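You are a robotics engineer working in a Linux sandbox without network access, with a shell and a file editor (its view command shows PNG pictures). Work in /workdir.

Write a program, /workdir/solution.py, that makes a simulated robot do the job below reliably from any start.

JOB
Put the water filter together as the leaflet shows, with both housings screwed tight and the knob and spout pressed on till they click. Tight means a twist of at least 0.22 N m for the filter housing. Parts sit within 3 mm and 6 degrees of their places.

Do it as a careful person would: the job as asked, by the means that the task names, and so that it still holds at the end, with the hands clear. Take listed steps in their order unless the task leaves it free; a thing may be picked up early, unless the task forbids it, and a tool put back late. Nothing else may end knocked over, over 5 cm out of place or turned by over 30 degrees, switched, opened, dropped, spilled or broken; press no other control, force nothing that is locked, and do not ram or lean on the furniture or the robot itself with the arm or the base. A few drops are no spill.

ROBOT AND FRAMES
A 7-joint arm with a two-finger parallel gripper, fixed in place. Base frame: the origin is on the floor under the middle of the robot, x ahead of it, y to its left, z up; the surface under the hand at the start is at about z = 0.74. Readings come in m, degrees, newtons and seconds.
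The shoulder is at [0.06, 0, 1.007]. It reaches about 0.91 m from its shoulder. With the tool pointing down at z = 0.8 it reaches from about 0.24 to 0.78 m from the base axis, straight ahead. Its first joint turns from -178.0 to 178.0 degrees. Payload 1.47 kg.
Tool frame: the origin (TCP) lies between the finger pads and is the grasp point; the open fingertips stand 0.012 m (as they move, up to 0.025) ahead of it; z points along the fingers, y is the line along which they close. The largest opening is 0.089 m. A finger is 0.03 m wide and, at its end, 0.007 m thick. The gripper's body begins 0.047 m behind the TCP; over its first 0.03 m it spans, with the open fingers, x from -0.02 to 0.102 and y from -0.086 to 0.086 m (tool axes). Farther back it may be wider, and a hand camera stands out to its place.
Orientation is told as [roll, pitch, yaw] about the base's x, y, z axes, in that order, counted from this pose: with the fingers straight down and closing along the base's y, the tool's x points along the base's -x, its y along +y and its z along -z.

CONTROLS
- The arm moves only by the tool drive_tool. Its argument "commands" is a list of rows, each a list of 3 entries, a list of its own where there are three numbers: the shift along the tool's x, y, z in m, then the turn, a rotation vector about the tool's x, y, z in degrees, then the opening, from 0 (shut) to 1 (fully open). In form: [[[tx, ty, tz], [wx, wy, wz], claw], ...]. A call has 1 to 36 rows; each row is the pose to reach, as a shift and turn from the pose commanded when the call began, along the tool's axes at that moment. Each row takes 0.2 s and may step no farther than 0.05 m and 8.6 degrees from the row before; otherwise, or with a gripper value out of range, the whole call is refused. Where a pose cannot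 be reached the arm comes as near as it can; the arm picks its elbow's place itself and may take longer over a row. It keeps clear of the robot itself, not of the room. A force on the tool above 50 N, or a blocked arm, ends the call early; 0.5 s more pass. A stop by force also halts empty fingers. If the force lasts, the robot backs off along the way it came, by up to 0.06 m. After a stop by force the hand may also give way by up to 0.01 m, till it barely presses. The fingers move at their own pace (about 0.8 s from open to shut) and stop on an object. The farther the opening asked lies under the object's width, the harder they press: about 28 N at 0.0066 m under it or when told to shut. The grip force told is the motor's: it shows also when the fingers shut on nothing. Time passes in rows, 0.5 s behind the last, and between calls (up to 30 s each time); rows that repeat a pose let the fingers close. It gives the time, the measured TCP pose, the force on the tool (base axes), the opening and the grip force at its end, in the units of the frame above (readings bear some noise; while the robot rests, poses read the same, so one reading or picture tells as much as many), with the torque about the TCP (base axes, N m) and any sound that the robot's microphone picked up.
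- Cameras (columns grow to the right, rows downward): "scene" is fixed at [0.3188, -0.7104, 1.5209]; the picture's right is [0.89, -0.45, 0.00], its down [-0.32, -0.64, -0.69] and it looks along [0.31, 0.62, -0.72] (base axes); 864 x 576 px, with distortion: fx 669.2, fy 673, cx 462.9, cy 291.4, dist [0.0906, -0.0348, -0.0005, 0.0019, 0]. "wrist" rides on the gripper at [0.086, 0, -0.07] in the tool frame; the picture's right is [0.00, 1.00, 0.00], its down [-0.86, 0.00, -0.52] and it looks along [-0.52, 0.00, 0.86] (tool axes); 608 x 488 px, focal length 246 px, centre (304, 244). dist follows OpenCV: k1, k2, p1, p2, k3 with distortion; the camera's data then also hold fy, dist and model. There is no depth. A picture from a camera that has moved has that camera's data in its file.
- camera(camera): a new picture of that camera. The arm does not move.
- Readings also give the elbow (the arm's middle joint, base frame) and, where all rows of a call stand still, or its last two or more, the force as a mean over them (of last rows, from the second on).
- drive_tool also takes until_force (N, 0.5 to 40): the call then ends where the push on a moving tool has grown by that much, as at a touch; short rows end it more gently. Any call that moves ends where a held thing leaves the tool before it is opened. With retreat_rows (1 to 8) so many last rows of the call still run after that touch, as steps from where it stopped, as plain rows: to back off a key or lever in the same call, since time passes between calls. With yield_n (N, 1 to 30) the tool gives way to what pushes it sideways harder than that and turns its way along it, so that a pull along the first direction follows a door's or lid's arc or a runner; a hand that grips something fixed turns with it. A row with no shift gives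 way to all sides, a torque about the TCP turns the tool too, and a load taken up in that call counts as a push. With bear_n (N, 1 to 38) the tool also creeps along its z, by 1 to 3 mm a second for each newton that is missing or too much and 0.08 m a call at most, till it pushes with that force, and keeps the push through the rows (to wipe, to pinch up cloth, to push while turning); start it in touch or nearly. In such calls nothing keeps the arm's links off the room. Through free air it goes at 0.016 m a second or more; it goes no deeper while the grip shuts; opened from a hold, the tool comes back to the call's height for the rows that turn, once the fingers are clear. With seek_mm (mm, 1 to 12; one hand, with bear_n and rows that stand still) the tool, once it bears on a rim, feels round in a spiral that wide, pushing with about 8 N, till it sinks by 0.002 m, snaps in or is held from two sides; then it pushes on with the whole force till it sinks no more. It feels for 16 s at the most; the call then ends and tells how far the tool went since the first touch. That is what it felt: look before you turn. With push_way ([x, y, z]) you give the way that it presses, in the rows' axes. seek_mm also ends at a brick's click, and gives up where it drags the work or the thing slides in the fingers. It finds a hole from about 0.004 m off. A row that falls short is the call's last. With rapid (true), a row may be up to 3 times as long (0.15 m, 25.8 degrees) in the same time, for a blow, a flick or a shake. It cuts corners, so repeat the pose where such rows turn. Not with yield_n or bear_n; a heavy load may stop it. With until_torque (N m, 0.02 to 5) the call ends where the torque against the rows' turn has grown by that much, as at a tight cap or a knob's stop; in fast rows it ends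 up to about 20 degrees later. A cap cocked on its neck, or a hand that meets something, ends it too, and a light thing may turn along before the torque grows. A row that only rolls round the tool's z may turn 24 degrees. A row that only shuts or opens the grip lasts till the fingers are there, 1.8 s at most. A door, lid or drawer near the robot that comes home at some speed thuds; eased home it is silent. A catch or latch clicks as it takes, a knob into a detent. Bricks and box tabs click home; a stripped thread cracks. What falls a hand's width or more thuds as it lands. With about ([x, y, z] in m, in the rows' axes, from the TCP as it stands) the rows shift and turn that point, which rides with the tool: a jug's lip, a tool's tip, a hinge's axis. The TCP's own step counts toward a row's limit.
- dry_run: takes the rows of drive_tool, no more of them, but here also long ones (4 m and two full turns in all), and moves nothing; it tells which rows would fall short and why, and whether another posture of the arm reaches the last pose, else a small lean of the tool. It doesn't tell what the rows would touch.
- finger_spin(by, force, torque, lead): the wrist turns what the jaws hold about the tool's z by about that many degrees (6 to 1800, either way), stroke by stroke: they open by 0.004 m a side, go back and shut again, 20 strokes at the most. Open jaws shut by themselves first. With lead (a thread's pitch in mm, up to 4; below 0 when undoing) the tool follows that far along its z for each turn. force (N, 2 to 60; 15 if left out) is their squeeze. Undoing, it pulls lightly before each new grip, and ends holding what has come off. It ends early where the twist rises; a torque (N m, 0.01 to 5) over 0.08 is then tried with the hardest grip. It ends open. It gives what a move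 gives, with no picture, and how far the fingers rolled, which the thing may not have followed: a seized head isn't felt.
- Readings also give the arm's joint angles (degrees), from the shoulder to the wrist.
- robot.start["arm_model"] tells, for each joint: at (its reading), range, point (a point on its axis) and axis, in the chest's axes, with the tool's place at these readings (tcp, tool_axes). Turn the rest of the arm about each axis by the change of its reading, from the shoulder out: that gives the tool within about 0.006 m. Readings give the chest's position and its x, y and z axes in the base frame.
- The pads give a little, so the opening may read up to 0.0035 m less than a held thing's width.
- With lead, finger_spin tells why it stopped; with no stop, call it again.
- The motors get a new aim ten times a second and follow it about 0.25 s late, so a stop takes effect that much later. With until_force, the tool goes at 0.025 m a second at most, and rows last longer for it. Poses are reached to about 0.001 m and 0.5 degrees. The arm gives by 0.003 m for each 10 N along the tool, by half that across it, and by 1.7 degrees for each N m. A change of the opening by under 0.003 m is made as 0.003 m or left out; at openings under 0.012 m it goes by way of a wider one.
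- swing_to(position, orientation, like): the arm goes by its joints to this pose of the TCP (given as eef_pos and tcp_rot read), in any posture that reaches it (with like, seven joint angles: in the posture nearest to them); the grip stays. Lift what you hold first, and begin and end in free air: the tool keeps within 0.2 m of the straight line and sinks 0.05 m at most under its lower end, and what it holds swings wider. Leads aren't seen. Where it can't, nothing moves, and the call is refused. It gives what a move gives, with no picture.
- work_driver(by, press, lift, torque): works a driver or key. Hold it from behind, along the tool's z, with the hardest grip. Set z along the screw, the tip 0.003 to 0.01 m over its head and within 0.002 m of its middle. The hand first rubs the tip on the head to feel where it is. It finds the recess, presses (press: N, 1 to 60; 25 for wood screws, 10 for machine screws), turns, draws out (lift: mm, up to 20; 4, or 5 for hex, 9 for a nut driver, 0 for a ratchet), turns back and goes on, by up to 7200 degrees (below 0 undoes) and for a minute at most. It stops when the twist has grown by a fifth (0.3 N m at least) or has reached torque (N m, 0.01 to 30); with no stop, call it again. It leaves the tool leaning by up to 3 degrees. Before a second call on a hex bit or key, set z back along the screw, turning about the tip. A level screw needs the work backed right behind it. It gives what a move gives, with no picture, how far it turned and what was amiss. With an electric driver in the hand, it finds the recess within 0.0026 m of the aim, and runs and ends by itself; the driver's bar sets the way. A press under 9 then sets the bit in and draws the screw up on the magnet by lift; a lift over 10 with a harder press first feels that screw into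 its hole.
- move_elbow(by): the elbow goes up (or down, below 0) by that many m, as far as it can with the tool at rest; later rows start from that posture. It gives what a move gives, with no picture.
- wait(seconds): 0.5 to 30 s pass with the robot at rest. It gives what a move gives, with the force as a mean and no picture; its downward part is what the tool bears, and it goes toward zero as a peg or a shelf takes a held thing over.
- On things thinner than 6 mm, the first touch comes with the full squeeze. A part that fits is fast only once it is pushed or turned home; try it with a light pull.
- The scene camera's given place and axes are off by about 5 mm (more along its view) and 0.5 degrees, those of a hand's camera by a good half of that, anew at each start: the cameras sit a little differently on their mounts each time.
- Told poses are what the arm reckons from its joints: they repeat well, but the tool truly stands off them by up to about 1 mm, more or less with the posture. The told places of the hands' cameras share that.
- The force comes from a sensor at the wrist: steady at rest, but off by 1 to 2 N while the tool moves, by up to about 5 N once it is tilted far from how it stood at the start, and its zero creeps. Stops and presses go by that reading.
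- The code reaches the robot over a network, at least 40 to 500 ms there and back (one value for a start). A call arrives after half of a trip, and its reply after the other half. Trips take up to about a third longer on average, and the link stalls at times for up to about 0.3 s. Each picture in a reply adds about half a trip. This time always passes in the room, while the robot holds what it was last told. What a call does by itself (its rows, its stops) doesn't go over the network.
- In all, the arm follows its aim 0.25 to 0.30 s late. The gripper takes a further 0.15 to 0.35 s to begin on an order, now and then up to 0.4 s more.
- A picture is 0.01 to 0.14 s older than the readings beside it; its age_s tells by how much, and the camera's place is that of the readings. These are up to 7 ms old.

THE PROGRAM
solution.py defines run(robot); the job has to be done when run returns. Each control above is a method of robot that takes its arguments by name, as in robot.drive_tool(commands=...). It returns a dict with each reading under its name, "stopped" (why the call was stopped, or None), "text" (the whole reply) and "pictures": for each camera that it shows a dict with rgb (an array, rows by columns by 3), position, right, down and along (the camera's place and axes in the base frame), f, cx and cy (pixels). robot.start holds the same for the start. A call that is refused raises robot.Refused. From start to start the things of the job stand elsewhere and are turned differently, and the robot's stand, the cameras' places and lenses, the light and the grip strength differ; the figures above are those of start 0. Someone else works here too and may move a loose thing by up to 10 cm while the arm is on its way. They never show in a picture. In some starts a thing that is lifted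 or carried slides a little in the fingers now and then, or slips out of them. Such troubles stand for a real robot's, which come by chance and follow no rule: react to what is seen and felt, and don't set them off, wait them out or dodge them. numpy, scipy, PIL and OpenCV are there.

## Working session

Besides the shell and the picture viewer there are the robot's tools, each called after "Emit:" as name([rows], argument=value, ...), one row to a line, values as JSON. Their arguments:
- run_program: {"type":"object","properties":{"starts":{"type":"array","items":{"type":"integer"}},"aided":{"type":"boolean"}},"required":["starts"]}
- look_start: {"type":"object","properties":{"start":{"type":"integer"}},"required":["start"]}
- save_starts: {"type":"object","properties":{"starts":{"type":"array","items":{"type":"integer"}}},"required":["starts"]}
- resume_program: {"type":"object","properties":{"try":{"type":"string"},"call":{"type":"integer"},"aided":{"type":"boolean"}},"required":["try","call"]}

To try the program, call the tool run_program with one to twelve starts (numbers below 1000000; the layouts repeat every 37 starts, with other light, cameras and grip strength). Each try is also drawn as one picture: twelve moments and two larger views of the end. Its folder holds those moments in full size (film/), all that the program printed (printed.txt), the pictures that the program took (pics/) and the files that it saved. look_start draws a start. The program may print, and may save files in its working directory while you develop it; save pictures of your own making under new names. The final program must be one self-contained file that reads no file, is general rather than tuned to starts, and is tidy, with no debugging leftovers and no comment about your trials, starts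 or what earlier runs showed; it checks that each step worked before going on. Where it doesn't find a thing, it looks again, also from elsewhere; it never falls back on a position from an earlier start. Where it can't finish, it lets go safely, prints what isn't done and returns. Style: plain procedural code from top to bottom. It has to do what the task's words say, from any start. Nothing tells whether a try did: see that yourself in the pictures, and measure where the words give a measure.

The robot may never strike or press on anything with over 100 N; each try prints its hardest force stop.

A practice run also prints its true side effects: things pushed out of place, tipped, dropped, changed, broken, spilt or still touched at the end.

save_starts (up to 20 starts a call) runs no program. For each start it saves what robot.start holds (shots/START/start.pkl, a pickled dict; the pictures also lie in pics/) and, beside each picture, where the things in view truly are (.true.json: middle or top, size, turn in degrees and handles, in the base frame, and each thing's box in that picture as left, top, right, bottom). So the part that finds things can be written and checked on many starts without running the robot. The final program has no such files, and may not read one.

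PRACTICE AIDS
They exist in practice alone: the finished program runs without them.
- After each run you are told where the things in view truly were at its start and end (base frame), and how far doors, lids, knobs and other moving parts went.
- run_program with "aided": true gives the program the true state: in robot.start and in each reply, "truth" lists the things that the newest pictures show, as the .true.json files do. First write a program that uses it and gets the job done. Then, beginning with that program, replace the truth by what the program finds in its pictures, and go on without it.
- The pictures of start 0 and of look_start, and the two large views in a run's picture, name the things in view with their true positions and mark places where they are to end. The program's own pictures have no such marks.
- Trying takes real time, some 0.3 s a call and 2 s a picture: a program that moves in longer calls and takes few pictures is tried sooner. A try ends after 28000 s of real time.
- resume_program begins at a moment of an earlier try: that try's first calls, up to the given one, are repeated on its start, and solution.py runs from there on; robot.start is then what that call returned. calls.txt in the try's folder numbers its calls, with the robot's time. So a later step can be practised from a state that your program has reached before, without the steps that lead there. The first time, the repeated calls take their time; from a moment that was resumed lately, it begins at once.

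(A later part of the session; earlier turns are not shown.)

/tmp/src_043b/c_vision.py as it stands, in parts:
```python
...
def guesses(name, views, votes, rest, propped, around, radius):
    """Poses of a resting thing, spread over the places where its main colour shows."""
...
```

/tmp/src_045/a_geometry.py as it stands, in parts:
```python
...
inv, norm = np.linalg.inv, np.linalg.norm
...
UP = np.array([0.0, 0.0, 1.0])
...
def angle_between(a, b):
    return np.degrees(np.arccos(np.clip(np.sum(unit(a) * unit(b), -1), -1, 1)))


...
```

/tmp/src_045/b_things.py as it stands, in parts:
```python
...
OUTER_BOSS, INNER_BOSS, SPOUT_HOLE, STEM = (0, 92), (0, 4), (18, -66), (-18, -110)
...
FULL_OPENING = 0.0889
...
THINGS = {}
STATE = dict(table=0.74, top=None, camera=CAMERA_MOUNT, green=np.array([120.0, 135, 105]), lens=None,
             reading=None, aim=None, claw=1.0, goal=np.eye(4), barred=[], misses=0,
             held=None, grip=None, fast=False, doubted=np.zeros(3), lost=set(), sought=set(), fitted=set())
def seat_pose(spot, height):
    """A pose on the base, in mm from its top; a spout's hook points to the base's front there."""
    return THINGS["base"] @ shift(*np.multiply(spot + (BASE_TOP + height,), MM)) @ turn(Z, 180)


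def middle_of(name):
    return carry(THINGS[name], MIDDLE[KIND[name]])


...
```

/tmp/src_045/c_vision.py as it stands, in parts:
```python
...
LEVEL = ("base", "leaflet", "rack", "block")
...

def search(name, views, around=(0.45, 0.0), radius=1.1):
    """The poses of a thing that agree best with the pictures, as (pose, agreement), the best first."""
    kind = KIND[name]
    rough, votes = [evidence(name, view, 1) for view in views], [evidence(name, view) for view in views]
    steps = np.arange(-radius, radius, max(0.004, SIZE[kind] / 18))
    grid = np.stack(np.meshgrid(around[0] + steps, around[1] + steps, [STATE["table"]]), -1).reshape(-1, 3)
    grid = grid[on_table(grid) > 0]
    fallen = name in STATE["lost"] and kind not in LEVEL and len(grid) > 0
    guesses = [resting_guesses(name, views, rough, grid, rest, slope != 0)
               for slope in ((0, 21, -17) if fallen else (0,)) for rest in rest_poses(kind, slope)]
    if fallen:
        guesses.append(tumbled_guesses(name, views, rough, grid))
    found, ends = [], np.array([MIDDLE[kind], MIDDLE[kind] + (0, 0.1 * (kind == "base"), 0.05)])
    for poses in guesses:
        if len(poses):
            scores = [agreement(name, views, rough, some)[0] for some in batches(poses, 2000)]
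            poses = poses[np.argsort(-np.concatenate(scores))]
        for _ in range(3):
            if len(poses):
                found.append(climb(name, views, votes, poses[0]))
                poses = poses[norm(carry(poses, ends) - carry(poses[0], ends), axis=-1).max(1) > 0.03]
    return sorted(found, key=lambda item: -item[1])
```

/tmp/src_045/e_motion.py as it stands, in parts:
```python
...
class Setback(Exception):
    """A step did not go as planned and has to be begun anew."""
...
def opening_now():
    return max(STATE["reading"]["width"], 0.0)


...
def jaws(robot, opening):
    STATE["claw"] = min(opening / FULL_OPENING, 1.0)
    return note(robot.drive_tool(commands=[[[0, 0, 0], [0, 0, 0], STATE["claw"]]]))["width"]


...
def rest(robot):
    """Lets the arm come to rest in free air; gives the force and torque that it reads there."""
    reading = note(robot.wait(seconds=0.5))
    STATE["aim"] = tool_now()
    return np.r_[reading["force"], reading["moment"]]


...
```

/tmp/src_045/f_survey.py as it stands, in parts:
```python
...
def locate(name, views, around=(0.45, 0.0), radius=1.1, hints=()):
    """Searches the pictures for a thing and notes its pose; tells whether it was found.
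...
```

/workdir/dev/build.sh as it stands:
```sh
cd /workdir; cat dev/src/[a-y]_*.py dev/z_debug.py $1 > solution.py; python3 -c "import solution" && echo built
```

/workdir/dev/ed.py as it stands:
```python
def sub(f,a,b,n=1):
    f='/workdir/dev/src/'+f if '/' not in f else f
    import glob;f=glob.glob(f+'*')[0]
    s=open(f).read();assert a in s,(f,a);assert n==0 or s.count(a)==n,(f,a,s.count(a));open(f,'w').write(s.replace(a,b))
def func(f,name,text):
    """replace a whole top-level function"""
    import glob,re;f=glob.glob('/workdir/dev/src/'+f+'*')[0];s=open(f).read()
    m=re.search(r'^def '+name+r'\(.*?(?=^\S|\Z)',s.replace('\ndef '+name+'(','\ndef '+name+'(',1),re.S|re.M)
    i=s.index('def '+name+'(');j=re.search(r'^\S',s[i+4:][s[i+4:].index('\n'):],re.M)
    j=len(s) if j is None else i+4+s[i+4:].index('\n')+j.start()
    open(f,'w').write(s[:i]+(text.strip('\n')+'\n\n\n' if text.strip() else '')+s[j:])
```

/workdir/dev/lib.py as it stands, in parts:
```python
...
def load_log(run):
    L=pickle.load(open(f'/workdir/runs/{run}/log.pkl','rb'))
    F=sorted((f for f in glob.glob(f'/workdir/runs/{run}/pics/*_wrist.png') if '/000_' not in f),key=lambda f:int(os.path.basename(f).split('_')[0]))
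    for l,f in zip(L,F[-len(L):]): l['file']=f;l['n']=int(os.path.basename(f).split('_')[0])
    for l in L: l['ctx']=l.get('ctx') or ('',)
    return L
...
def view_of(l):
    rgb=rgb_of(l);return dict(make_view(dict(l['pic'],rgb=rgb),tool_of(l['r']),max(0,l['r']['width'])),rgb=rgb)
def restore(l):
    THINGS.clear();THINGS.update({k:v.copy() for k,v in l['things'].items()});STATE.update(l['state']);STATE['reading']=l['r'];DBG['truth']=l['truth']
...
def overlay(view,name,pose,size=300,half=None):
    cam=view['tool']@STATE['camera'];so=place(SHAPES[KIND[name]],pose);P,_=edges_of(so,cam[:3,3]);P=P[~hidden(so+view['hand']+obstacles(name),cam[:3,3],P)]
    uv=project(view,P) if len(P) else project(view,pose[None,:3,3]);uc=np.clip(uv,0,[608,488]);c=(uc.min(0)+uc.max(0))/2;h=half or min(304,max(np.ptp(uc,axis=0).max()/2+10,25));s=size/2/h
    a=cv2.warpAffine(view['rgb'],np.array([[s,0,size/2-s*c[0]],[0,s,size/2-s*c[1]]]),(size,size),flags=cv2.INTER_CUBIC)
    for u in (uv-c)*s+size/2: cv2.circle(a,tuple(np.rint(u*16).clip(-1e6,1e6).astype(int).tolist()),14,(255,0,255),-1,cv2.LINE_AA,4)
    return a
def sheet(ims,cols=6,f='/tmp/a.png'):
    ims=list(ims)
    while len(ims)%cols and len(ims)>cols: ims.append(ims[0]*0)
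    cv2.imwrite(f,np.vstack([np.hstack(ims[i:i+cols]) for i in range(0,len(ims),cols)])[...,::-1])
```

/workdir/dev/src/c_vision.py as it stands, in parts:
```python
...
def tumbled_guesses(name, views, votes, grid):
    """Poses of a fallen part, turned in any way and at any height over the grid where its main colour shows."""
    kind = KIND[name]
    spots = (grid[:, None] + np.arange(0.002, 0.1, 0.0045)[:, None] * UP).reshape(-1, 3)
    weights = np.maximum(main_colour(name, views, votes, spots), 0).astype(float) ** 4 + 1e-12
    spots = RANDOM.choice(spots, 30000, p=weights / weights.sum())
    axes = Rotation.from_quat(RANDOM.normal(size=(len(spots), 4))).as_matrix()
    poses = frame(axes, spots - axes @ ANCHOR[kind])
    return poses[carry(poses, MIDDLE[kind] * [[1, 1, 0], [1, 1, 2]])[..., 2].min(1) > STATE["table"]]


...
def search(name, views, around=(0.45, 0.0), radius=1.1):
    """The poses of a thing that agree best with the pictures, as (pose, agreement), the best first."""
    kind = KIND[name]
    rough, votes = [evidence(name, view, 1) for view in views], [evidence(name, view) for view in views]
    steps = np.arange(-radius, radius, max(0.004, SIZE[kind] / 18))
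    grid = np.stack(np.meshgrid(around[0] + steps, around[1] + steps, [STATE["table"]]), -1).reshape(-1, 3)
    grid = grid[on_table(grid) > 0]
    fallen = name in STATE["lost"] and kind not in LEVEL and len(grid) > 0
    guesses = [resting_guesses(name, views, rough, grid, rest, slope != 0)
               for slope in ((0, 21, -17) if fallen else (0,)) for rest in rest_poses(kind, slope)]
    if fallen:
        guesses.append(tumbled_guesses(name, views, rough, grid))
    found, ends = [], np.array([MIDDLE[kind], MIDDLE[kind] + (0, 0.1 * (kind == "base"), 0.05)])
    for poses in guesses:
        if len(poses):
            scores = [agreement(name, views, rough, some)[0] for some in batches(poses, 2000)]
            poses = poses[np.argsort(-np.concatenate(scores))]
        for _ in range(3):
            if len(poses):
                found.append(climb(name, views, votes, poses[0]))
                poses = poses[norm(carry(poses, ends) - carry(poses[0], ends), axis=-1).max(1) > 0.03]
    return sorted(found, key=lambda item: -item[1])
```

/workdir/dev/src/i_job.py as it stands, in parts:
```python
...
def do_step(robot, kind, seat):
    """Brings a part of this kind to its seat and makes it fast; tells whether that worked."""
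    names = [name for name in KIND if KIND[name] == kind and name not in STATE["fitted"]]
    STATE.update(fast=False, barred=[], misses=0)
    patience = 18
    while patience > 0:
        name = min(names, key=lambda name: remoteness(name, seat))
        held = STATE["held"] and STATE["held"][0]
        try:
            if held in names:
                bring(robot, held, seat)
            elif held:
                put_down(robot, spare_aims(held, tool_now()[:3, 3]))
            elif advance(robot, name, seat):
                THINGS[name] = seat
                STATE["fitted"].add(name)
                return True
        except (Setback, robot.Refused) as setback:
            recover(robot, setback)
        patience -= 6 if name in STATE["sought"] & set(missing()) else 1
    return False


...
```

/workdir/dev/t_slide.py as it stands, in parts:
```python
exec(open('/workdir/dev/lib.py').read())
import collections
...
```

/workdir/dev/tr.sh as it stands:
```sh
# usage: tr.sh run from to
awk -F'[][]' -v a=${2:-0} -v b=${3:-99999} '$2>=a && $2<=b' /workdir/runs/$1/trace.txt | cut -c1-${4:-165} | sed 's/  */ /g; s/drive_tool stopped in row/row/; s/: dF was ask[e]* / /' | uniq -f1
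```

```bash
cd /workdir; bash dev/tr.sh 046_start7 189 565 150 | grep -v "plan \|\] row" | cut -c1-130 | head -70
```

```text
[200] inspect 1s second ring at [ 0.616 -0.0872 0.762 ] tilt 3.8 err [ 1. -0.2 1. ] true tilt 5 yaw -99.0
[209] inspect 2s spout at [ 0.567 -0.0815 0.7489] tilt 89.7 err [ 0.5 0.2 -0.5] true tilt 91 yaw -132.0
[209] shove second ring
[217] shoved
[227] track: moved 57.0 spout at [ 0.5108 -0.0911 0.7495] tilt 91.0 err [-0.1 -0.2 -0.2] true tilt 91 yaw -124.0
[240] inspect 4s second ring at [ 0.5601 -0.0944 0.7588] tilt 21.9 err [ 1.1 -0.4 -0.2] true tilt 26 yaw -73.0
[249] inspect 2s spout at [ 0.5112 -0.0908 0.7496] tilt 91.3 err [0.2 0.2 0.1] true tilt 91 yaw -124.0
[249] shove second ring
[257] shoved
[265] track: moved 45.0 spout at [ 0.4664 -0.0979 0.7493] tilt 91.2 err [-0.4 -0.1 -0.3] true tilt 91 yaw -128.0
[277] inspect 5s second ring at [ 0.5122 -0.1144 0.75 ] tilt 19.7 err [ 1.2 3.6 -8. ] true tilt 37 yaw -57.0
[285] inspect 1s spout at [ 0.4665 -0.0988 0.7487] tilt 90.4 err [-0.3 -0.9 -0.8] true tilt 91 yaw -128.0
[294] inspect 2s spout at [ 0.4667 -0.0977 0.7483] tilt 90.3 err [-0.1 0.2 -1.3] true tilt 91 yaw -128.0
[294] shove second ring
[300] shoved
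[319] inspect 4s second ring at [ 0.5046 -0.0994 0.7623] tilt 49.4 err [ 1.6 -0.4 0.3] true tilt 49 yaw -64.0
[329] picked met 0.77 w 0.0056 dz -0.7
[331] !! trying again: the second ring has left the fingers
[334] find_missing second ring ['second ring']
[353] inspect 5s second ring at [ 0.4958 -0.1031 0.7575] tilt 34.1 err [ 0.8 -0.1 0.5] true tilt 34 yaw -46.0
[363] !! trying again: the fingers missed the second ring
[374] inspect 1s second ring at [ 0.4956 -0.1029 0.7527] tilt 37.0 err [-6.4 0.1 -4.3] true tilt 36 yaw -48.0
[381] inspect 2s spout at [ 0.4688 -0.0959 0.7501] tilt 94.2 err [ 0.3 0.3 -1. ] true tilt 94 yaw -163.0
[381] shove second ring
[388] !! trying again: the hand met something beside the second ring
[399] inspect 1s second ring at [ 0.4975 -0.1018 0.7531] tilt 41.3 err [-5.5 -2.8 -4.9] true tilt 36 yaw -47.0
[405] !! trying again: the second ring is no longer where it was
[414] inspect 1s second ring at [ 0.4986 -0.102 0.7535] tilt 40.0 err [-4.4 -3. -4.5] true tilt 36 yaw -47.0
[425] !! trying again: the fingers missed the second ring
[436] inspect 1s second ring at [ 0.4994 -0.102 0.7519] tilt 38.4 err [-4.6 -4. -5.1] true tilt 34 yaw -43.0
[446] !! trying again: the fingers missed the second ring
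[457] inspect 1s second ring at [ 0.501 -0.1013 0.7523] tilt 38.8 err [-3. -5.3 -4.7] true tilt 35 yaw -44.0
[457] shove second ring
[462] !! trying again: the hand met something beside the second ring
[473] inspect 1s second ring at [ 0.5001 -0.1006 0.7512] tilt 34.6 err [-2.9 -4.6 -5.8] true tilt 35 yaw -43.0
[481] inspect 2s spout at [ 0.4699 -0.0967 0.748 ] tilt 90.0 err [-0.2 -0.4 -1.4] true tilt 91 yaw -110.0
[481] shove second ring
[486] !! trying again: the hand met something beside the second ring
[497] inspect 1s second ring at [ 0.5005 -0.0968 0.7504] tilt 39.5 err [-2.5 -2.8 -7.6] true tilt 36 yaw -41.0
[505] inspect 2s spout at [ 0.4691 -0.0956 0.7504] tilt 94.3 err [ 0. -0.3 -0.6] true tilt 94 yaw -157.0
[505] shove second ring
[509] !! trying again: the hand met something beside the second ring
[521] inspect 1s second ring at [ 0.5027 -0.0974 0.7534] tilt 37.6 err [-2.3 -4.4 -4.6] true tilt 36 yaw -40.0
[532] !! trying again: the fingers missed the second ring
[544] inspect 1s second ring at [ 0.5038 -0.0974 0.7513] tilt 36.3 err [-1.2 -5.4 -5.7] true tilt 35 yaw -38.0
[553] !! trying again: the hand met something on its way to the second ring
[564] inspect 1s second ring at [ 0.5031 -0.0962 0.7508] tilt 35.9 err [-2.9 -5.2 -6.2] true tilt 35 yaw -39.0
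[564] shove second ring
```

```bash
cd /workdir; cat > /tmp/t90.py <<'E'
exec(open('/workdir/dev/lib.py').read())
src=open('/workdir/dev/src/c_vision.py').read();s=src[src.index('def search('):]
old=search;exec(s.replace('    if fallen:\n','    if fallen or kind=="ring":\n'));new=search
E=[]
runs=[os.path.basename(d) for d in sorted(glob.glob('/workdir/runs/04[56]*')+glob.glob('/workdir/runs/036*'))]
for run in runs[int(sys.argv[1])::2]:
    L=load_log(run);groups=[]
    for l in L:
        if groups and groups[-1][-1]['ctx']==l['ctx'] and len(groups[-1])<2 and l['call']-groups[-1][-1]['call']<7: groups[-1].append(l)
        else: groups.append([l])
    for G in groups:
        if G[0]['ctx'][0]!='inspect' or 'ring' not in G[0]['ctx'][1] or len(G)<2: continue
        n=G[0]['ctx'][1];T=[t for l in G for t in (l['truth'] or []) if 'ring' in t['name']]
        if not T or n in G[0]['state']['lost']: continue
        restore(G[0]);V=[view_of(l) for l in G];row=[]
        for search in (old,new):
            restore(G[0]);seat=seat_pose(INNER_BOSS if G[0]['state']['fitted'] else OUTER_BOSS,0);t0=time.time()
            ok=locate(n,V,middle_of(n),0.15,[THINGS[n],seat]);m=middle_of(n);t=min(T,key=lambda t:norm(t['centre']-m))
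            row+=[norm(t['centre']-m)*1e3 if ok else 99,abs(min(t['tilt'],180-t['tilt'])-angle_between(THINGS[n][:3,2],UP))]
        E.append(row)
        if max(row[::2])>3 or max(row[1::2])>4: _print(run,G[0]['call'],np.round(row,1),t['tilt'],round(time.time()-t0,1),flush=True)
_print(len(E),np.median(E,0))
E
(python3 /tmp/t90.py 0 > /tmp/o0.txt 2>&1 &  python3 /tmp/t90.py 1 > /tmp/o1.txt 2>&1; wait); cat /tmp/o0.txt /tmp/o1.txt | cut -c1-200
```

```text
045_start0 93 [99.   0.5 99.   0.5] 0 0.6
046_start7 221 [ 5.  11.4  1.9  0.2] 26 0.8
046_start7 232 [3.  3.4 1.7 0.6] 26 0.7
046_start7 262 [12.  19.2  1.4  0. ] 37 0.9
046_start7 269 [ 7.9 16.1  0.9  0.1] 37 0.8
046_start7 304 [15.5 32.   2.   0.3] 49 0.8
046_start7 371 [7.7 1.  0.6 0.2] 36 0.8
046_start7 396 [7.9 5.3 1.  0.1] 36 0.7
046_start7 411 [7.  4.  1.  0.1] 36 0.7
046_start7 433 [7.9 4.4 0.6 0.7] 34 0.9
046_start7 454 [7.7 3.8 1.6 0.1] 35 0.9
046_start7 470 [8.  0.4 1.1 0.1] 35 0.7
046_start7 494 [8.4 3.5 1.4 0.5] 36 0.9
046_start7 517 [6.8 1.6 1.  0.4] 36 0.7
046_start7 540 [7.9 1.3 1.5 0.2] 35 0.9
046_start7 560 [8.6 0.9 0.9 0.3] 35 0.8
046_start7 575 [8.8 1.6 1.  0.1] 35 0.9
046_start7 610 [10.7 22.2  1.1  0.2] 32 0.8
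73 [0.9855 0.0004 0.9155 0.1162]
76 [0.7849 0.0003 0.8691 0.4366]
```

```bash
cd /workdir; cat > /tmp/e6.py <<'E'
exec(open('/workdir/dev/ed.py').read())
sub('c_','''    fallen = name in STATE["lost"] and kind not in LEVEL and len(grid) > 0
''','''    if not len(grid):
        return []
    fallen = name in STATE["lost"] and kind not in LEVEL
''')
sub('c_','''    if fallen:
        guesses.append''','''    if fallen or kind == "ring" and name in THINGS:
        guesses.append''')
sub('c_','''"""Poses of a fallen part, turned in any way''','''"""Poses of a part, turned in any way''')
sub('i_','patience = 18','patience = 30')
sub('i_','patience -= 6 if','patience -= 10 if')
E
python3 /tmp/e6.py; cat > dev/drops.py <<'E'
# practice only: lets go of each part once, somewhere on its way
_drive=drive;_rng=np.random.default_rng();DROPPED=set()
def drive(robot,poses,**o):
    n=STATE['held'] and STATE['held'][0]
    if n and n not in DROPPED and sys._getframe(1).f_code.co_name=='travel' and len(poses)>4 and _rng.random()<0.7:
        DROPPED.add(n);k=_rng.integers(1,len(poses)-2);_drive(robot,poses[:k]);STATE['claw']=min(1,(opening_now()+0.006)/FULL_OPENING)
        try: _drive(robot,poses[k:k+1]);rest(robot)
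        finally: jaws(robot,0)
        raise Setback('(drop) '+n)
    return _drive(robot,poses,**o)
import sys
E
bash dev/build.sh dev/drops.py; cp -r dev/src /tmp/src_047
```

```text
built
```

Emit:
run_program(starts=[1,4,8,12,15,21,26,30], aided=true)

```text
start 1: the program ran to its end; ended at 1080 s after 579 calls; force stops 0; side effects: wf seal0 on the floor; picture: runs/047_start1/film.png
truly, at the start (base frame, m): sealing ring middle [0.59, -0.345, 0.754], turned -90.0 degrees; white filter cartridge middle [0.549, -0.167, 0.787], turned 101.0 degrees; sealing ring middle [0.59, -0.435, 0.754], turned -90.0 degrees; black filter cartridge middle [0.474, -0.069, 0.787], turned 168.0 degrees; filter housing middle [0.701, 0.079, 0.768], turned 50.0 degrees; filter housing middle [0.736, 0.319, 0.768], turned -104.0 degrees; spout middle [0.775, -0.029, 0.751], turned -20.0 degrees; tap knob middle [0.768, -0.496, 0.751], turned 83.0 degrees
truly, at the end (base frame, m): sealing ring middle [-0.401, -0.34, 0.002], turned -70.0 degrees; white filter cartridge middle [0.549, -0.167, 0.787], turned 101.0 degrees; sealing ring middle [0.59, -0.435, 0.754], turned -90.0 degrees; black filter cartridge middle [0.474, -0.069, 0.787], turned 168.0 degrees; filter housing middle [0.701, 0.079, 0.768], turned 50.0 degrees; filter housing middle [0.736, 0.319, 0.768], turned -104.0 degrees; spout middle [0.775, -0.029, 0.751], turned -20.0 degrees; tap knob middle [0.768, -0.496, 0.751], turned 83.0 degrees
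trying again: (drop) first ring
trying again: the first ring could not be measured
trying again: the first ring could not be measured
trying again: the first ring could not be measured
not done: outer ring, inner ring, white cartridge, black cartridge, outer housing, inner housing, knob, spout
cpu 181 pics 167

start 4: the program ran to its end; ended at 1677 s after 931 calls; force stops 0; side effects: none; picture: runs/047_start4/film.png
truly, at the start (base frame, m): sealing ring middle [0.541, -0.103, 0.754], turned -86.0 degrees; white filter cartridge middle [0.521, 0.537, 0.787], turned 0.0 degrees; sealing ring middle [0.539, -0.189, 0.754], turned -92.0 degrees; black filter cartridge middle [0.671, 0.38, 0.787], turned -77.0 degrees; filter housing middle [0.462, 0.329, 0.768], turned 162.0 degrees; filter housing middle [0.766, 0.121, 0.768], turned 172.0 degrees; spout middle [0.524, 0.135, 0.752], turned -129.0 degrees; tap knob middle [0.678, -0.231, 0.751], turned 18.0 degrees
truly, at the end (base frame, m): sealing ring middle [0.589, 0.242, 0.77], turned -88.0 degrees; white filter cartridge middle [0.591, 0.242, 0.83], turned -5.0 degrees; sealing ring middle [0.59, 0.154, 0.77], turned -89.0 degrees; black filter cartridge middle [0.59, 0.154, 0.83], turned 150.0 degrees; filter housing middle [0.59, 0.242, 0.839], turned 77.0 degrees; filter housing middle [0.59, 0.154, 0.839], turned 113.0 degrees; spout middle [0.587, 0.084, 0.831], turned -90.0 degrees; tap knob middle [0.572, 0.04, 0.779], turned 178.0 degrees
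trying again: (drop) first ring
trying again: (drop) second ring
trying again: (drop) black cartridge
trying again: (drop) first housing
trying again: (drop) second housing
trying again: (drop) knob
trying again: (drop) spout
trying again: stopped in row 4: the held thing left the tool; the commanded pose is now the measured one
the filter is put together
cpu 244 pics 153

start 8: the program ran to its end; ended at 2003 s after 995 calls; force stops 0; side effects: none; picture: runs/047_start8/film.png
truly, at the start (base frame, m): sealing ring middle [0.541, -0.15, 0.754], turned -89.0 degrees; white filter cartridge middle [0.555, 0.324, 0.787], turned 87.0 degrees; sealing ring middle [0.541, -0.229, 0.754], turned -89.0 degrees; black filter cartridge middle [0.521, 0.225, 0.787], turned -164.0 degrees; filter housing middle [0.678, 0.481, 0.768], turned 60.0 degrees; filter housing middle [0.683, 0.226, 0.768], turned -87.0 degrees; spout middle [0.701, 0.054, 0.751], turned 66.0 degrees; tap knob middle [0.612, -0.114, 0.751], turned 172.0 degrees
truly, at the end (base frame, m): 
trying again: (drop) first ring
trying again: (drop) white cartridge
trying again: stopped in row 11: the held thing left the tool; the commanded pose is now the measured one
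trying again: stopped in row 8: the held thing left the tool; the commanded pose is now the measured one
trying again: (drop) second housing
trying again: stopped in row 4: the held thing left the tool; the commanded pose is now the measured one
trying again: (drop) first housing
trying again: (drop) knob
trying again: (drop) spout
the filter is put together
cpu 284 pics 171

start 12: the program ran to its end; ended at 2698 s after 1360 calls; force stops 13, the hardest at 58 N; side effects: none; picture: runs/047_start12/film.png
truly, at the start (base frame, m): sealing ring middle [0.54, -0.195, 0.754], turned -90.0 degrees; white filter cartridge middle [0.65, 0.357, 0.787], turned 82.0 degrees; sealing ring middle [0.542, -0.27, 0.754], turned -88.0 degrees; black filter cartridge middle [0.461, 0.155, 0.787], turned 35.0 degrees; filter housing middle [0.69, 0.035, 0.768], turned -29.0 degrees; filter housing middle [0.758, 0.426, 0.768], turned 133.0 degrees; spout middle [0.403, 0.021, 0.751], turned 87.0 degrees; tap knob middle [0.445, -0.286, 0.751], turned -38.0 degrees
truly, at the end (base frame, m): sealing ring middle [0.59, 0.143, 0.77], turned -114.0 degrees; white filter cartridge middle [0.591, 0.142, 0.83], turned 69.0 degrees; sealing ring middle [0.59, 0.054, 0.77], turned -52.0 degrees; black filter cartridge middle [0.59, 0.054, 0.83], turned 134.0 degrees; filter housing middle [0.59, 0.142, 0.839], turned 172.0 degrees; filter housing middle [0.59, 0.054, 0.839], turned 96.0 degrees; spout middle [0.627, -0.025, 0.831], turned 65.0 degrees; tap knob middle [0.572, -0.06, 0.779], turned -43.0 degrees
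top); the commanded pose is now the measured one
trying again: the hand met something beside the spout
trying again: stopped in row 16: the force on the tool passed its limit at 55 N (the readings are from after the stop); the commanded pose is now the measured one
trying again: stopped in row 17: the force on the tool passed its limit at 55 N (the readings are from after the stop); the commanded pose is now the measured one
trying again: no way to the spout
trying again: no way to the spout
trying again: stopped in row 17: the force on the tool passed its limit at 57 N (the readings are from after the stop); the commanded pose is now the measured one
trying again: stopped in row 18: the force on the tool passed its limit at 56 N (the readings are from after the stop); the commanded pose is now the measured one
trying again: no way to the spout
trying again: no way to the spout
trying again: stopped in row 17: the force on the tool passed its limit at 57 N (the readings are from after the stop); the commanded pose is now the measured one
trying again: stopped in row 17: the force on the tool passed its limit at 56 N (the readings are from after the stop); the commanded pose is now the measured one
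trying again: no way to the spout
trying again: no way to the spout
trying again: stopped in row 16: the force on the tool passed its limit at 58 N (the readings are from after the stop); the commanded pose is now the measured one
trying again: stopped in row 18: the force on the tool passed its limit at 56 N (the readings are from after the stop); the commanded pose is now the measured one
trying again: no way to the spout
trying again: no way to the spout
trying again: stopped in row 17: the force on the tool passed its limit at 55 N (the readings are from after the stop); the commanded pose is now the measured one
trying again: stopped in row 17: the force on the tool passed its limit at 55 N (the readings are from after the stop); the commanded pose is now the measured one
trying again: no way to the spout
trying again: no way to the spout
trying again: stopped in row 16: the force on the tool passed its limit at 55 N (the readings are from after the stop); the commanded pose is now the measured one
trying again: stopped in row 18: the force on the tool passed its limit at 56 N (the readings are from after the stop); the commanded pose is now the measured one
trying again: no way to the spout
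trying again: no way to the spout
not done: spout
cpu 368 pics 201

start 15: the program ran to its end; ended at 1740 s after 902 calls; force stops 2, the hardest at 67 N; side effects: none; picture: runs/047_start15/film.png
truly, at the start (base frame, m): sealing ring middle [0.59, -0.145, 0.754], turned -90.0 degrees; white filter cartridge middle [0.567, 0.293, 0.787], turned 157.0 degrees; sealing ring middle [0.59, -0.235, 0.754], turned -90.0 degrees; black filter cartridge middle [0.451, 0.266, 0.787], turned 61.0 degrees; filter housing middle [0.74, 0.035, 0.768], turned 160.0 degrees; filter housing middle [0.744, 0.196, 0.768], turned 69.0 degrees; spout middle [0.807, -0.085, 0.751], turned -39.0 degrees; tap knob middle [0.468, -0.096, 0.751], turned 96.0 degrees
truly, at the end (base frame, m): sealing ring middle [0.64, 0.193, 0.77], turned -103.0 degrees; white filter cartridge middle [0.64, 0.193, 0.83], turned -23.0 degrees; sealing ring middle [0.64, 0.105, 0.77], turned -83.0 degrees; black filter cartridge middle [0.64, 0.104, 0.83], turned 16.0 degrees; filter housing middle [0.64, 0.104, 0.839], turned 37.0 degrees; filter housing middle [0.64, 0.192, 0.839], turned 65.0 degrees; spout middle [0.637, 0.034, 0.831], turned -91.0 degrees; tap knob middle [0.622, -0.01, 0.779], turned -161.0 degrees
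trying again: (drop) second ring
trying again: (drop) white cartridge
trying again: (drop) black cartridge
trying again: (drop) first housing
trying again: (drop) second housing
trying again: (drop) knob
trying again: the force on the tool passed its limit at 53 N (the readings are from after the stop); the commanded pose is now the measured one
trying again: the force on the tool passed its limit at 67 N (the readings are from after the stop); the commanded pose is now the measured one
trying again: stopped in row 9: the held thing left the tool; the commanded pose is now the measured one
trying again: (drop) spout
the filter is put together
cpu 263 pics 156

start 21: the program ran to its end; ended at 1536 s after 780 calls; force stops 0; side effects: none; picture: runs/047_start21/film.png
truly, at the start (base frame, m): sealing ring middle [0.539, -0.387, 0.754], turned -88.0 degrees; white filter cartridge middle [0.52, -0.172, 0.787], turned 178.0 degrees; sealing ring middle [0.496, -0.495, 0.755], turned -69.0 degrees; black filter cartridge middle [0.705, -0.058, 0.787], turned 94.0 degrees; filter housing middle [0.716, 0.111, 0.768], turned -142.0 degrees; filter housing middle [0.588, 0.232, 0.768], turned 103.0 degrees; spout middle [0.457, -0.533, 0.751], turned 103.0 degrees; tap knob middle [0.447, -0.361, 0.751], turned 9.0 degrees
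truly, at the end (base frame, m): sealing ring middle [0.59, -0.058, 0.77], turned -94.0 degrees; white filter cartridge middle [0.59, -0.058, 0.83], turned -180.0 degrees; sealing ring middle [0.59, -0.146, 0.77], turned -109.0 degrees; black filter cartridge middle [0.591, -0.146, 0.83], turned -165.0 degrees; filter housing middle [0.59, -0.058, 0.839], turned -151.0 degrees; filter housing middle [0.59, -0.146, 0.839], turned -50.0 degrees; spout middle [0.587, -0.216, 0.831], turned -90.0 degrees; tap knob middle [0.572, -0.26, 0.779], turned 60.0 degrees
trying again: stopped in row 6: the held thing left the tool; the commanded pose is now the measured one
trying again: (drop) first ring
trying again: (drop) second ring
trying again: (drop) black cartridge
trying again: (drop) second housing
trying again: (drop) first housing
trying again: (drop) knob
the filter is put together
cpu 193 pics 137

start 26: the program ran to its end; ended at 1623 s after 871 calls; force stops 0; side effects: none; picture: runs/047_start26/film.png
truly, at the start (base frame, m): sealing ring middle [0.589, -0.296, 0.754], turned -91.0 degrees; white filter cartridge middle [0.55, 0.065, 0.787], turned -97.0 degrees; sealing ring middle [0.59, -0.385, 0.754], turned -90.0 degrees; black filter cartridge middle [0.508, 0.208, 0.787], turned 80.0 degrees; filter housing middle [0.655, 0.173, 0.768], turned 105.0 degrees; filter housing middle [0.673, 0.338, 0.768], turned 31.0 degrees; spout middle [0.717, -0.266, 0.751], turned -66.0 degrees; tap knob middle [0.498, -0.07, 0.751], turned 52.0 degrees
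truly, at the end (base frame, m): sealing ring middle [0.64, 0.042, 0.77], turned -135.0 degrees; white filter cartridge middle [0.64, 0.043, 0.83], turned -91.0 degrees; sealing ring middle [0.64, -0.046, 0.77], turned -93.0 degrees; black filter cartridge middle [0.64, -0.046, 0.83], turned 76.0 degrees; filter housing middle [0.64, 0.042, 0.839], turned 95.0 degrees; filter housing middle [0.64, -0.046, 0.839], turned 45.0 degrees; spout middle [0.637, -0.116, 0.831], turned -90.0 degrees; tap knob middle [0.622, -0.16, 0.779], turned 47.0 degrees
trying again: stopped in row 5: the held thing left the tool; the commanded pose is now the measured one
trying again: the fingers missed the first ring
trying again: the fingers missed the first ring
trying again: the hand met something beside the first ring
trying again: the fingers missed the first ring
trying again: the fingers missed the first ring
trying again: (drop) first ring
trying again: (drop) second ring
trying again: (drop) first housing
trying again: (drop) second housing
trying again: (drop) spout
the filter is put together
cpu 220 pics 144

start 30: the program ran to its end; ended at 1593 s after 787 calls; force stops 0; side effects: none; picture: runs/047_start30/film.png
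truly, at the start (base frame, m): sealing ring middle [0.541, -0.152, 0.754], turned -88.0 degrees; white filter cartridge middle [0.719, 0.164, 0.787], turned -157.0 degrees; sealing ring middle [0.54, -0.235, 0.754], turned -90.0 degrees; black filter cartridge middle [0.537, 0.49, 0.787], turned 158.0 degrees; filter housing middle [0.463, 0.352, 0.768], turned -85.0 degrees; filter housing middle [0.796, 0.451, 0.768], turned -22.0 degrees; spout middle [0.691, -0.251, 0.751], turned 129.0 degrees; tap knob middle [0.503, 0.12, 0.751], turned 24.0 degrees
truly, at the end (base frame, m): 
trying again: (drop) first ring
trying again: the fingers missed the first ring
trying again: (drop) white cartridge
trying again: (drop) black cartridge
trying again: (drop) first housing
trying again: (drop) second housing
trying again: (drop) knob
trying again: (drop) spout
the filter is put together
cpu 204 pics 139
```

```bash
cd /workdir; grep -n "===== knob" runs/047_start12/trace.txt; awk '/===== knob/{f=1} f' runs/047_start12/trace.txt | sed 's/  */ /g; s/drive_tool stopped in row/row/; s/(the readings.*//' | cut -c1-170 | head -48; echo; grep -B12 -A14 -m1 "passed its limit" runs/047_start15/trace.txt | sed 's/  */ /g; s/drive_tool stopped in row/row/; s/(the readings[^z]*//'| cut -c1-190
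```

```text
159:[643] ===== knob True t=1353
[643] ===== knob True t=1353
[653] inspect 4s spout at [0.3989 0.023 0.751 ] tilt 93.6 err [ 0.4 0.2 -0.3] true tilt 94 yaw 87.0
[653] plan spout seat=True 2s cost 2.31 w 0.028/0.044 lean 60 tcp [ 0. 19.8549 45.0709] tilt 34 yz 0.00 xz -0.55 spare 0.280
[663] row 8: the held thing left the tool; the commanded pose is z=0.8046 F=[0.2, -0.1, 0.2] w=0.0
[663] !! trying again: stopped in row 8: the held thing left the tool; the commanded pose is now the measured one
[667] find_missing spout ['spout']
[686] inspect 11s spout at [0.3978 0.022 0.7515] tilt 96.0 err [1.1 0.1 0. ] true tilt 95 yaw 46.0
[686] plan spout seat=True 2s cost 2.54 w 0.028/0.044 lean 50 tcp [ 0. 19.3673 48.5024] tilt 46 yz 0.02 xz 0.72 spare 0.231
[698] picked met 0.53 w 0.0281 dz -0.3
[700] hold met 0.61/0.64 w 0.0281 d [-0.6 -0. 1.6 0. -0. -0. ] err [1.4 0.2 0.4] true tilt 95 yaw 52.0
[700] place seat=True 0s tilt 50 yz -0.00 xz -0.77 spare 0.181
[704] !! trying again: (drop) spout
[707] find_missing spout ['spout']
[728] inspect 12s spout at [ 0.5039 -0.0204 0.7504] tilt 93.8 err [ 0.5 0.5 -0. ] true tilt 95 yaw -110.0
[728] plan spout seat=True 3s cost 2.25 w 0.028/0.044 lean 60 tcp [ -0. -19.8549 45.0709] tilt 34 yz -0.06 xz -0.56 spare 0.288
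[737] picked met 0.45 w 0.0281 dz 0.4
[739] hold met 0.49/0.59 w 0.0281 d [-1. 0.1 3.6 -0. -0. -0. ] TAKEN [ 1.1 0.1 1.8 -0. -0. -0. ] err [-0.2 0.5 -1.6] true tilt 95 yaw -109.0
[739] place seat=True 0s tilt 60 yz 0.00 xz 0.87 spare 0.232
[740] corrective swing [ 20. -0. -20. -0. -1. 0. 1.]
[742] corrective swing [ 20. -0. -21. -0. 3. 3. -2.]
[746] hold met 0.44/0.50 w 0.0281 d [-3.6 -0.1 1.6 -0. -0. -0. ] err [1.9 1.8 1.2] true tilt 2 yaw 56.0
[750] row 13: dF was ask z=0.8142 F=[0.5, -0.6, 1.1] w=0.0281
[754] row 8: dF was aske z=0.8144 F=[0.3, -0.3, 0.9] w=0.0281
[758] row 8: dF was aske z=0.8143 F=[0.6, -0.4, 0.6] w=0.0281
[762] row 9: dF was aske z=0.8146 F=[0.3, -0.6, 0.8] w=0.0281
[766] row 9: dF was aske z=0.8145 F=[0.6, -0.5, 1.0] w=0.0281
[770] row 9: dF was aske z=0.8143 F=[0.7, -0.6, 0.9] w=0.0281
[774] row 8: dF was aske z=0.8144 F=[0.2, -0.8, 0.8] w=0.0281
[778] row 9: dF was aske z=0.8143 F=[0.6, -0.8, 1.1] w=0.0281
[782] row 9: dF was aske z=0.8144 F=[0.3, -0.5, 1.3] w=0.0281
[786] row 9: dF was aske z=0.8145 F=[0.6, -0.4, 0.8] w=0.0281
[790] row 9: dF was aske z=0.8144 F=[0.3, -0.8, 0.9] w=0.0281
[794] row 8: dF was aske z=0.8141 F=[0.7, -0.3, 0.6] w=0.0281
[798] row 9: dF was aske z=0.8143 F=[0.7, -0.4, 1.3] w=0.0281
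[802] row 9: dF was aske z=0.8145 F=[0.7, -0.8, 0.9] w=0.0281
[806] row 9: dF was aske z=0.8143 F=[0.8, -0.5, 0.7] w=0.0281
[810] row 8: dF was aske z=0.8142 F=[0.5, -0.6, 0.8] w=0.0281
[814] row 8: dF was aske z=0.8144 F=[0.5, -0.3, 1.2] w=0.0281
[818] row 9: dF was aske z=0.8143 F=[0.5, -0.5, 0.9] w=0.0276
[822] row 8: dF was aske z=0.8144 F=[0.4, -0.3, 0.8] w=0.0276
[826] row 8: dF was aske z=0.8141 F=[0.4, -0.7, 1.0] w=0.0276
[830] row 9: dF was aske z=0.8146 F=[0.2, -0.7, 1.0] w=0.0276
[834] row 9: dF was aske z=0.8143 F=[0.5, -0.7, 1.1] w=0.0276
[838] row 9: dF was aske z=0.8147 F=[0.3, -0.7, 1.1] w=0.0276
[842] row 9: dF was aske z=0.8143 F=[0.5, -0.7, 0.6] w=0.0276
[846] row 9: dF was aske z=0.8142 F=[0.6, -0.5, 0.9] w=0.0276
[850] row 9: dF was aske z=0.8146 F=[0.3, -0.9, 0.9] w=0.0276
[854] row 9: dF was aske z=0.8144 F=[0.4, -0.2, 1.2] w=0.0276

[591] corrective swing [-12. 2. 14. 0. -5. -2. 5.]
[593] corrective swing [-9. 1. 13. -0. -8. 0. 5.]
[596] hold met 0.60/0.64 w 0.0296 d [-0.8 0. 0.1 -0. 0. -0. ] err [-0.5 -1.2 -0.5] true tilt 93 yaw 137.0
[600] row 21: dF was ask z=0.769 F=[-0.1, -0.9, -1.0] w=0.0296
[600] lowered True [-0.8 0.1 3.6] F [-0.1, -0.9, -1.0]
[621] inspect 2s knob at [0.4372 0.3303 0.7546] tilt 90.0 err [-0.5 -0.4 0.6] true tilt 90 yaw 135.0
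[621] plan knob seat=True 1s cost 2.55 w 0.030/0.046 lean 70 tcp [19.8555 0. 22.7268] tilt 20 yz 0.00 xz -0.34 spare 0.313
[631] picked met 0.68 w 0.0289 dz -0.1
[633] hold met 0.64/0.67 w 0.0289 d [-1.8 0. 1.7 -0. -0. -0. ] err [-0.9 -1.6 0.4] true tilt 90 yaw 135.0
[633] place seat=True 0s tilt 70 yz 0.00 xz 0.94 spare 0.150
[634] corrective swing [ 71. 43. -81. -22. -70. -53. 87.]
[634] REFUSED swing_to it found no way there; nothing moved [ 98. 44. -81. 125. -132. -32. 9.] [ 27. 0. -0. 148. -61. 22. -78.]
[635] swing_to the force on the tool passed its limit at 53 N z=0.771 F=[0.6, -1.9, 0.6] w=0.0291
[635] !! trying again: the force on the tool passed its limit at 53 N 
[639] hold met 0.36/0.61 w 0.0291 d [-2.2 0. -3.3 0. 0. 0. ] TAKEN [-2.2 0. -3.3 0. 0. 0. ] err [-1.3 -0.6 1.8] true tilt 90 yaw 74.0
[639] place seat=True 0s tilt 70 yz 0.00 xz 0.94 spare 0.268
[640] corrective swing [ 47. 13. -49. -4. -8. -14. 15.]
[642] corrective swing [ 117. 1. -133. -19. -76. -54. 93.]
[642] REFUSED swing_to it found no way there; nothing moved [ 30. 33. -56. 133. -86. -57. 1.] [-87. 32. 77. 152. -10. -3. -92.]
[643] swing_to the force on the tool passed its limit at 67 N z=0.7745 F=[-1.6, -2.0, 4.4] w=0.0291
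[643] !! trying again: the force on the tool passed its limit at 67 N 
[647] hold met 0.47/0.60 w 0.0291 d [-1.2 -0. 2.1 0. 0. 0. ] TAKEN [-1.2 -0. 2.1 0. 0. 0. ] err [ 0.7 -0.9 -2.8] true tilt 41 yaw -107.0
[647] place seat=True 0s tilt 70 yz 0.00 xz 0.94 spare 0.305
[648] corrective swing [-25. -4. 26. 2. 3. 8. -10.]
[650] corrective swing [-38. -27. 43. 1. 2. 3. -46.]
[653] hold met 0.69/0.70 w 0.0291 d [-0.3 0. 0.2 0. 0. 0. ] err [ 0.4 0. -3.4] true tilt 7 yaw -160.0
[656] row 31: dF was ask z=0.7936 F=[1.1, 0.1, -0.1] w=0.0291
```

```bash
cd /workdir; awk '/===== knob/{f=1} f' runs/047_start12/trace.txt | sed 's/  */ /g; s/drive_tool stopped in row/row/; s/(the readings[^z]*//' | grep -v "dF was aske* *z=0.81[34]" | cut -c1-170 | sed -n 19,50p; cat > /tmp/t91.py <<'E'
exec(open('/workdir/dev/lib.py').read())
ims=[];L=load_log('047_start12');S=[l for l in L if l['ctx'][:2]==('inspect','spout') and l['call']>850]
for l in S[1:9:2]+S[-4:]:
    restore(l);v=view_of(l);ims.append(overlay(v,'spout',THINGS['spout'],380,half=190));_print(l['call'],end=' ')
sheet(ims,4)
E
python3 /tmp/t91.py
```

```text
[740] corrective swing [ 20. -0. -20. -0. -1. 0. 1.]
[742] corrective swing [ 20. -0. -21. -0. 3. 3. -2.]
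[746] hold met 0.44/0.50 w 0.0281 d [-3.6 -0.1 1.6 -0. -0. -0. ] err [1.9 1.8 1.2] true tilt 2 yaw 56.0
[878] row 11: dF was ask z=0.8128 F=[1.5, -0.3, 0.5] w=0.0276
[930] row 27: dF was ask z=0.8001 F=[0.4, -0.4, 1.1] w=0.0276
[931] row 5: dF was aske z=0.8001 F=[-0.1, -0.8, 0.5] w=0.0276
[931] lowered True [2.4 4. 1. ] F [-0.1, -0.8, 0.5]
[963] swing_to the force on the tool passed its limit at 50 N z=0.9144 F=[0.7, 0.1, -0.1] w=0.0888
[963] !! trying again: the force on the tool passed its limit at 50 N 
[974] inspect 4s spout at [0.6153 0.0427 0.7593] tilt 81.5 err [ -7.4 67.9 -72.9] true tilt 0 yaw 65.0
[974] plan spout seat=True 2s None
[974] plan spout seat=False 4s None
[974] shove spout
[980] row 6: dF was aske z=0.7948 F=[-0.4, -0.6, 0.5] w=0.0
[982] shoved
[991] inspect 5s spout at [0.6151 0.0459 0.7594] tilt 80.3 err [ -7.6 71. -72.9] true tilt 0 yaw 65.0
[991] plan spout seat=True 2s None
[991] plan spout seat=False 3s None
[991] shove spout
[997] row 7: dF was aske z=0.8179 F=[0.1, -2.6, -1.7] w=0.0
[997] !! trying again: the hand met something beside the spout
[1021] inspect 10s spout at [ 0.6307 -0.028 0.8312] tilt 1.2 err [-0.4 -1.2 0.4] true tilt 0 yaw 65.0
[1021] is_at True [0.2 1. 1.2] 153.1
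[1029] row 16: the force on the tool passed its limit at 55 N (the z=0.9276 F=[1.9, 4.3, 3.0] w=0.0
[1029] !! trying again: stopped in row 16: the force on the tool passed its limit at 55 N 
[1041] inspect 4s spout at [ 0.6307 -0.0273 0.8313] tilt 1.0 err [-0.5 -0.7 0.5] true tilt 0 yaw 65.0
[1041] is_at True [0.3 1.3 1. ] 154.4
[1048] row 17: the force on the tool passed its limit at 55 N (the z=0.9268 F=[1.0, 4.3, 2.8] w=0.0
[1048] !! trying again: stopped in row 17: the force on the tool passed its limit at 55 N 
[1059] inspect 4s spout at [ 0.631 -0.0271 0.8312] tilt 0.7 err [-0.2 -0.5 0.4] true tilt 0 yaw 65.0
[1059] is_at True [0.3 1.2 0.7] 155.3
[1060] !! trying again: no way to the spout
941 949 956 969 1339 1343 1350 1354 
```

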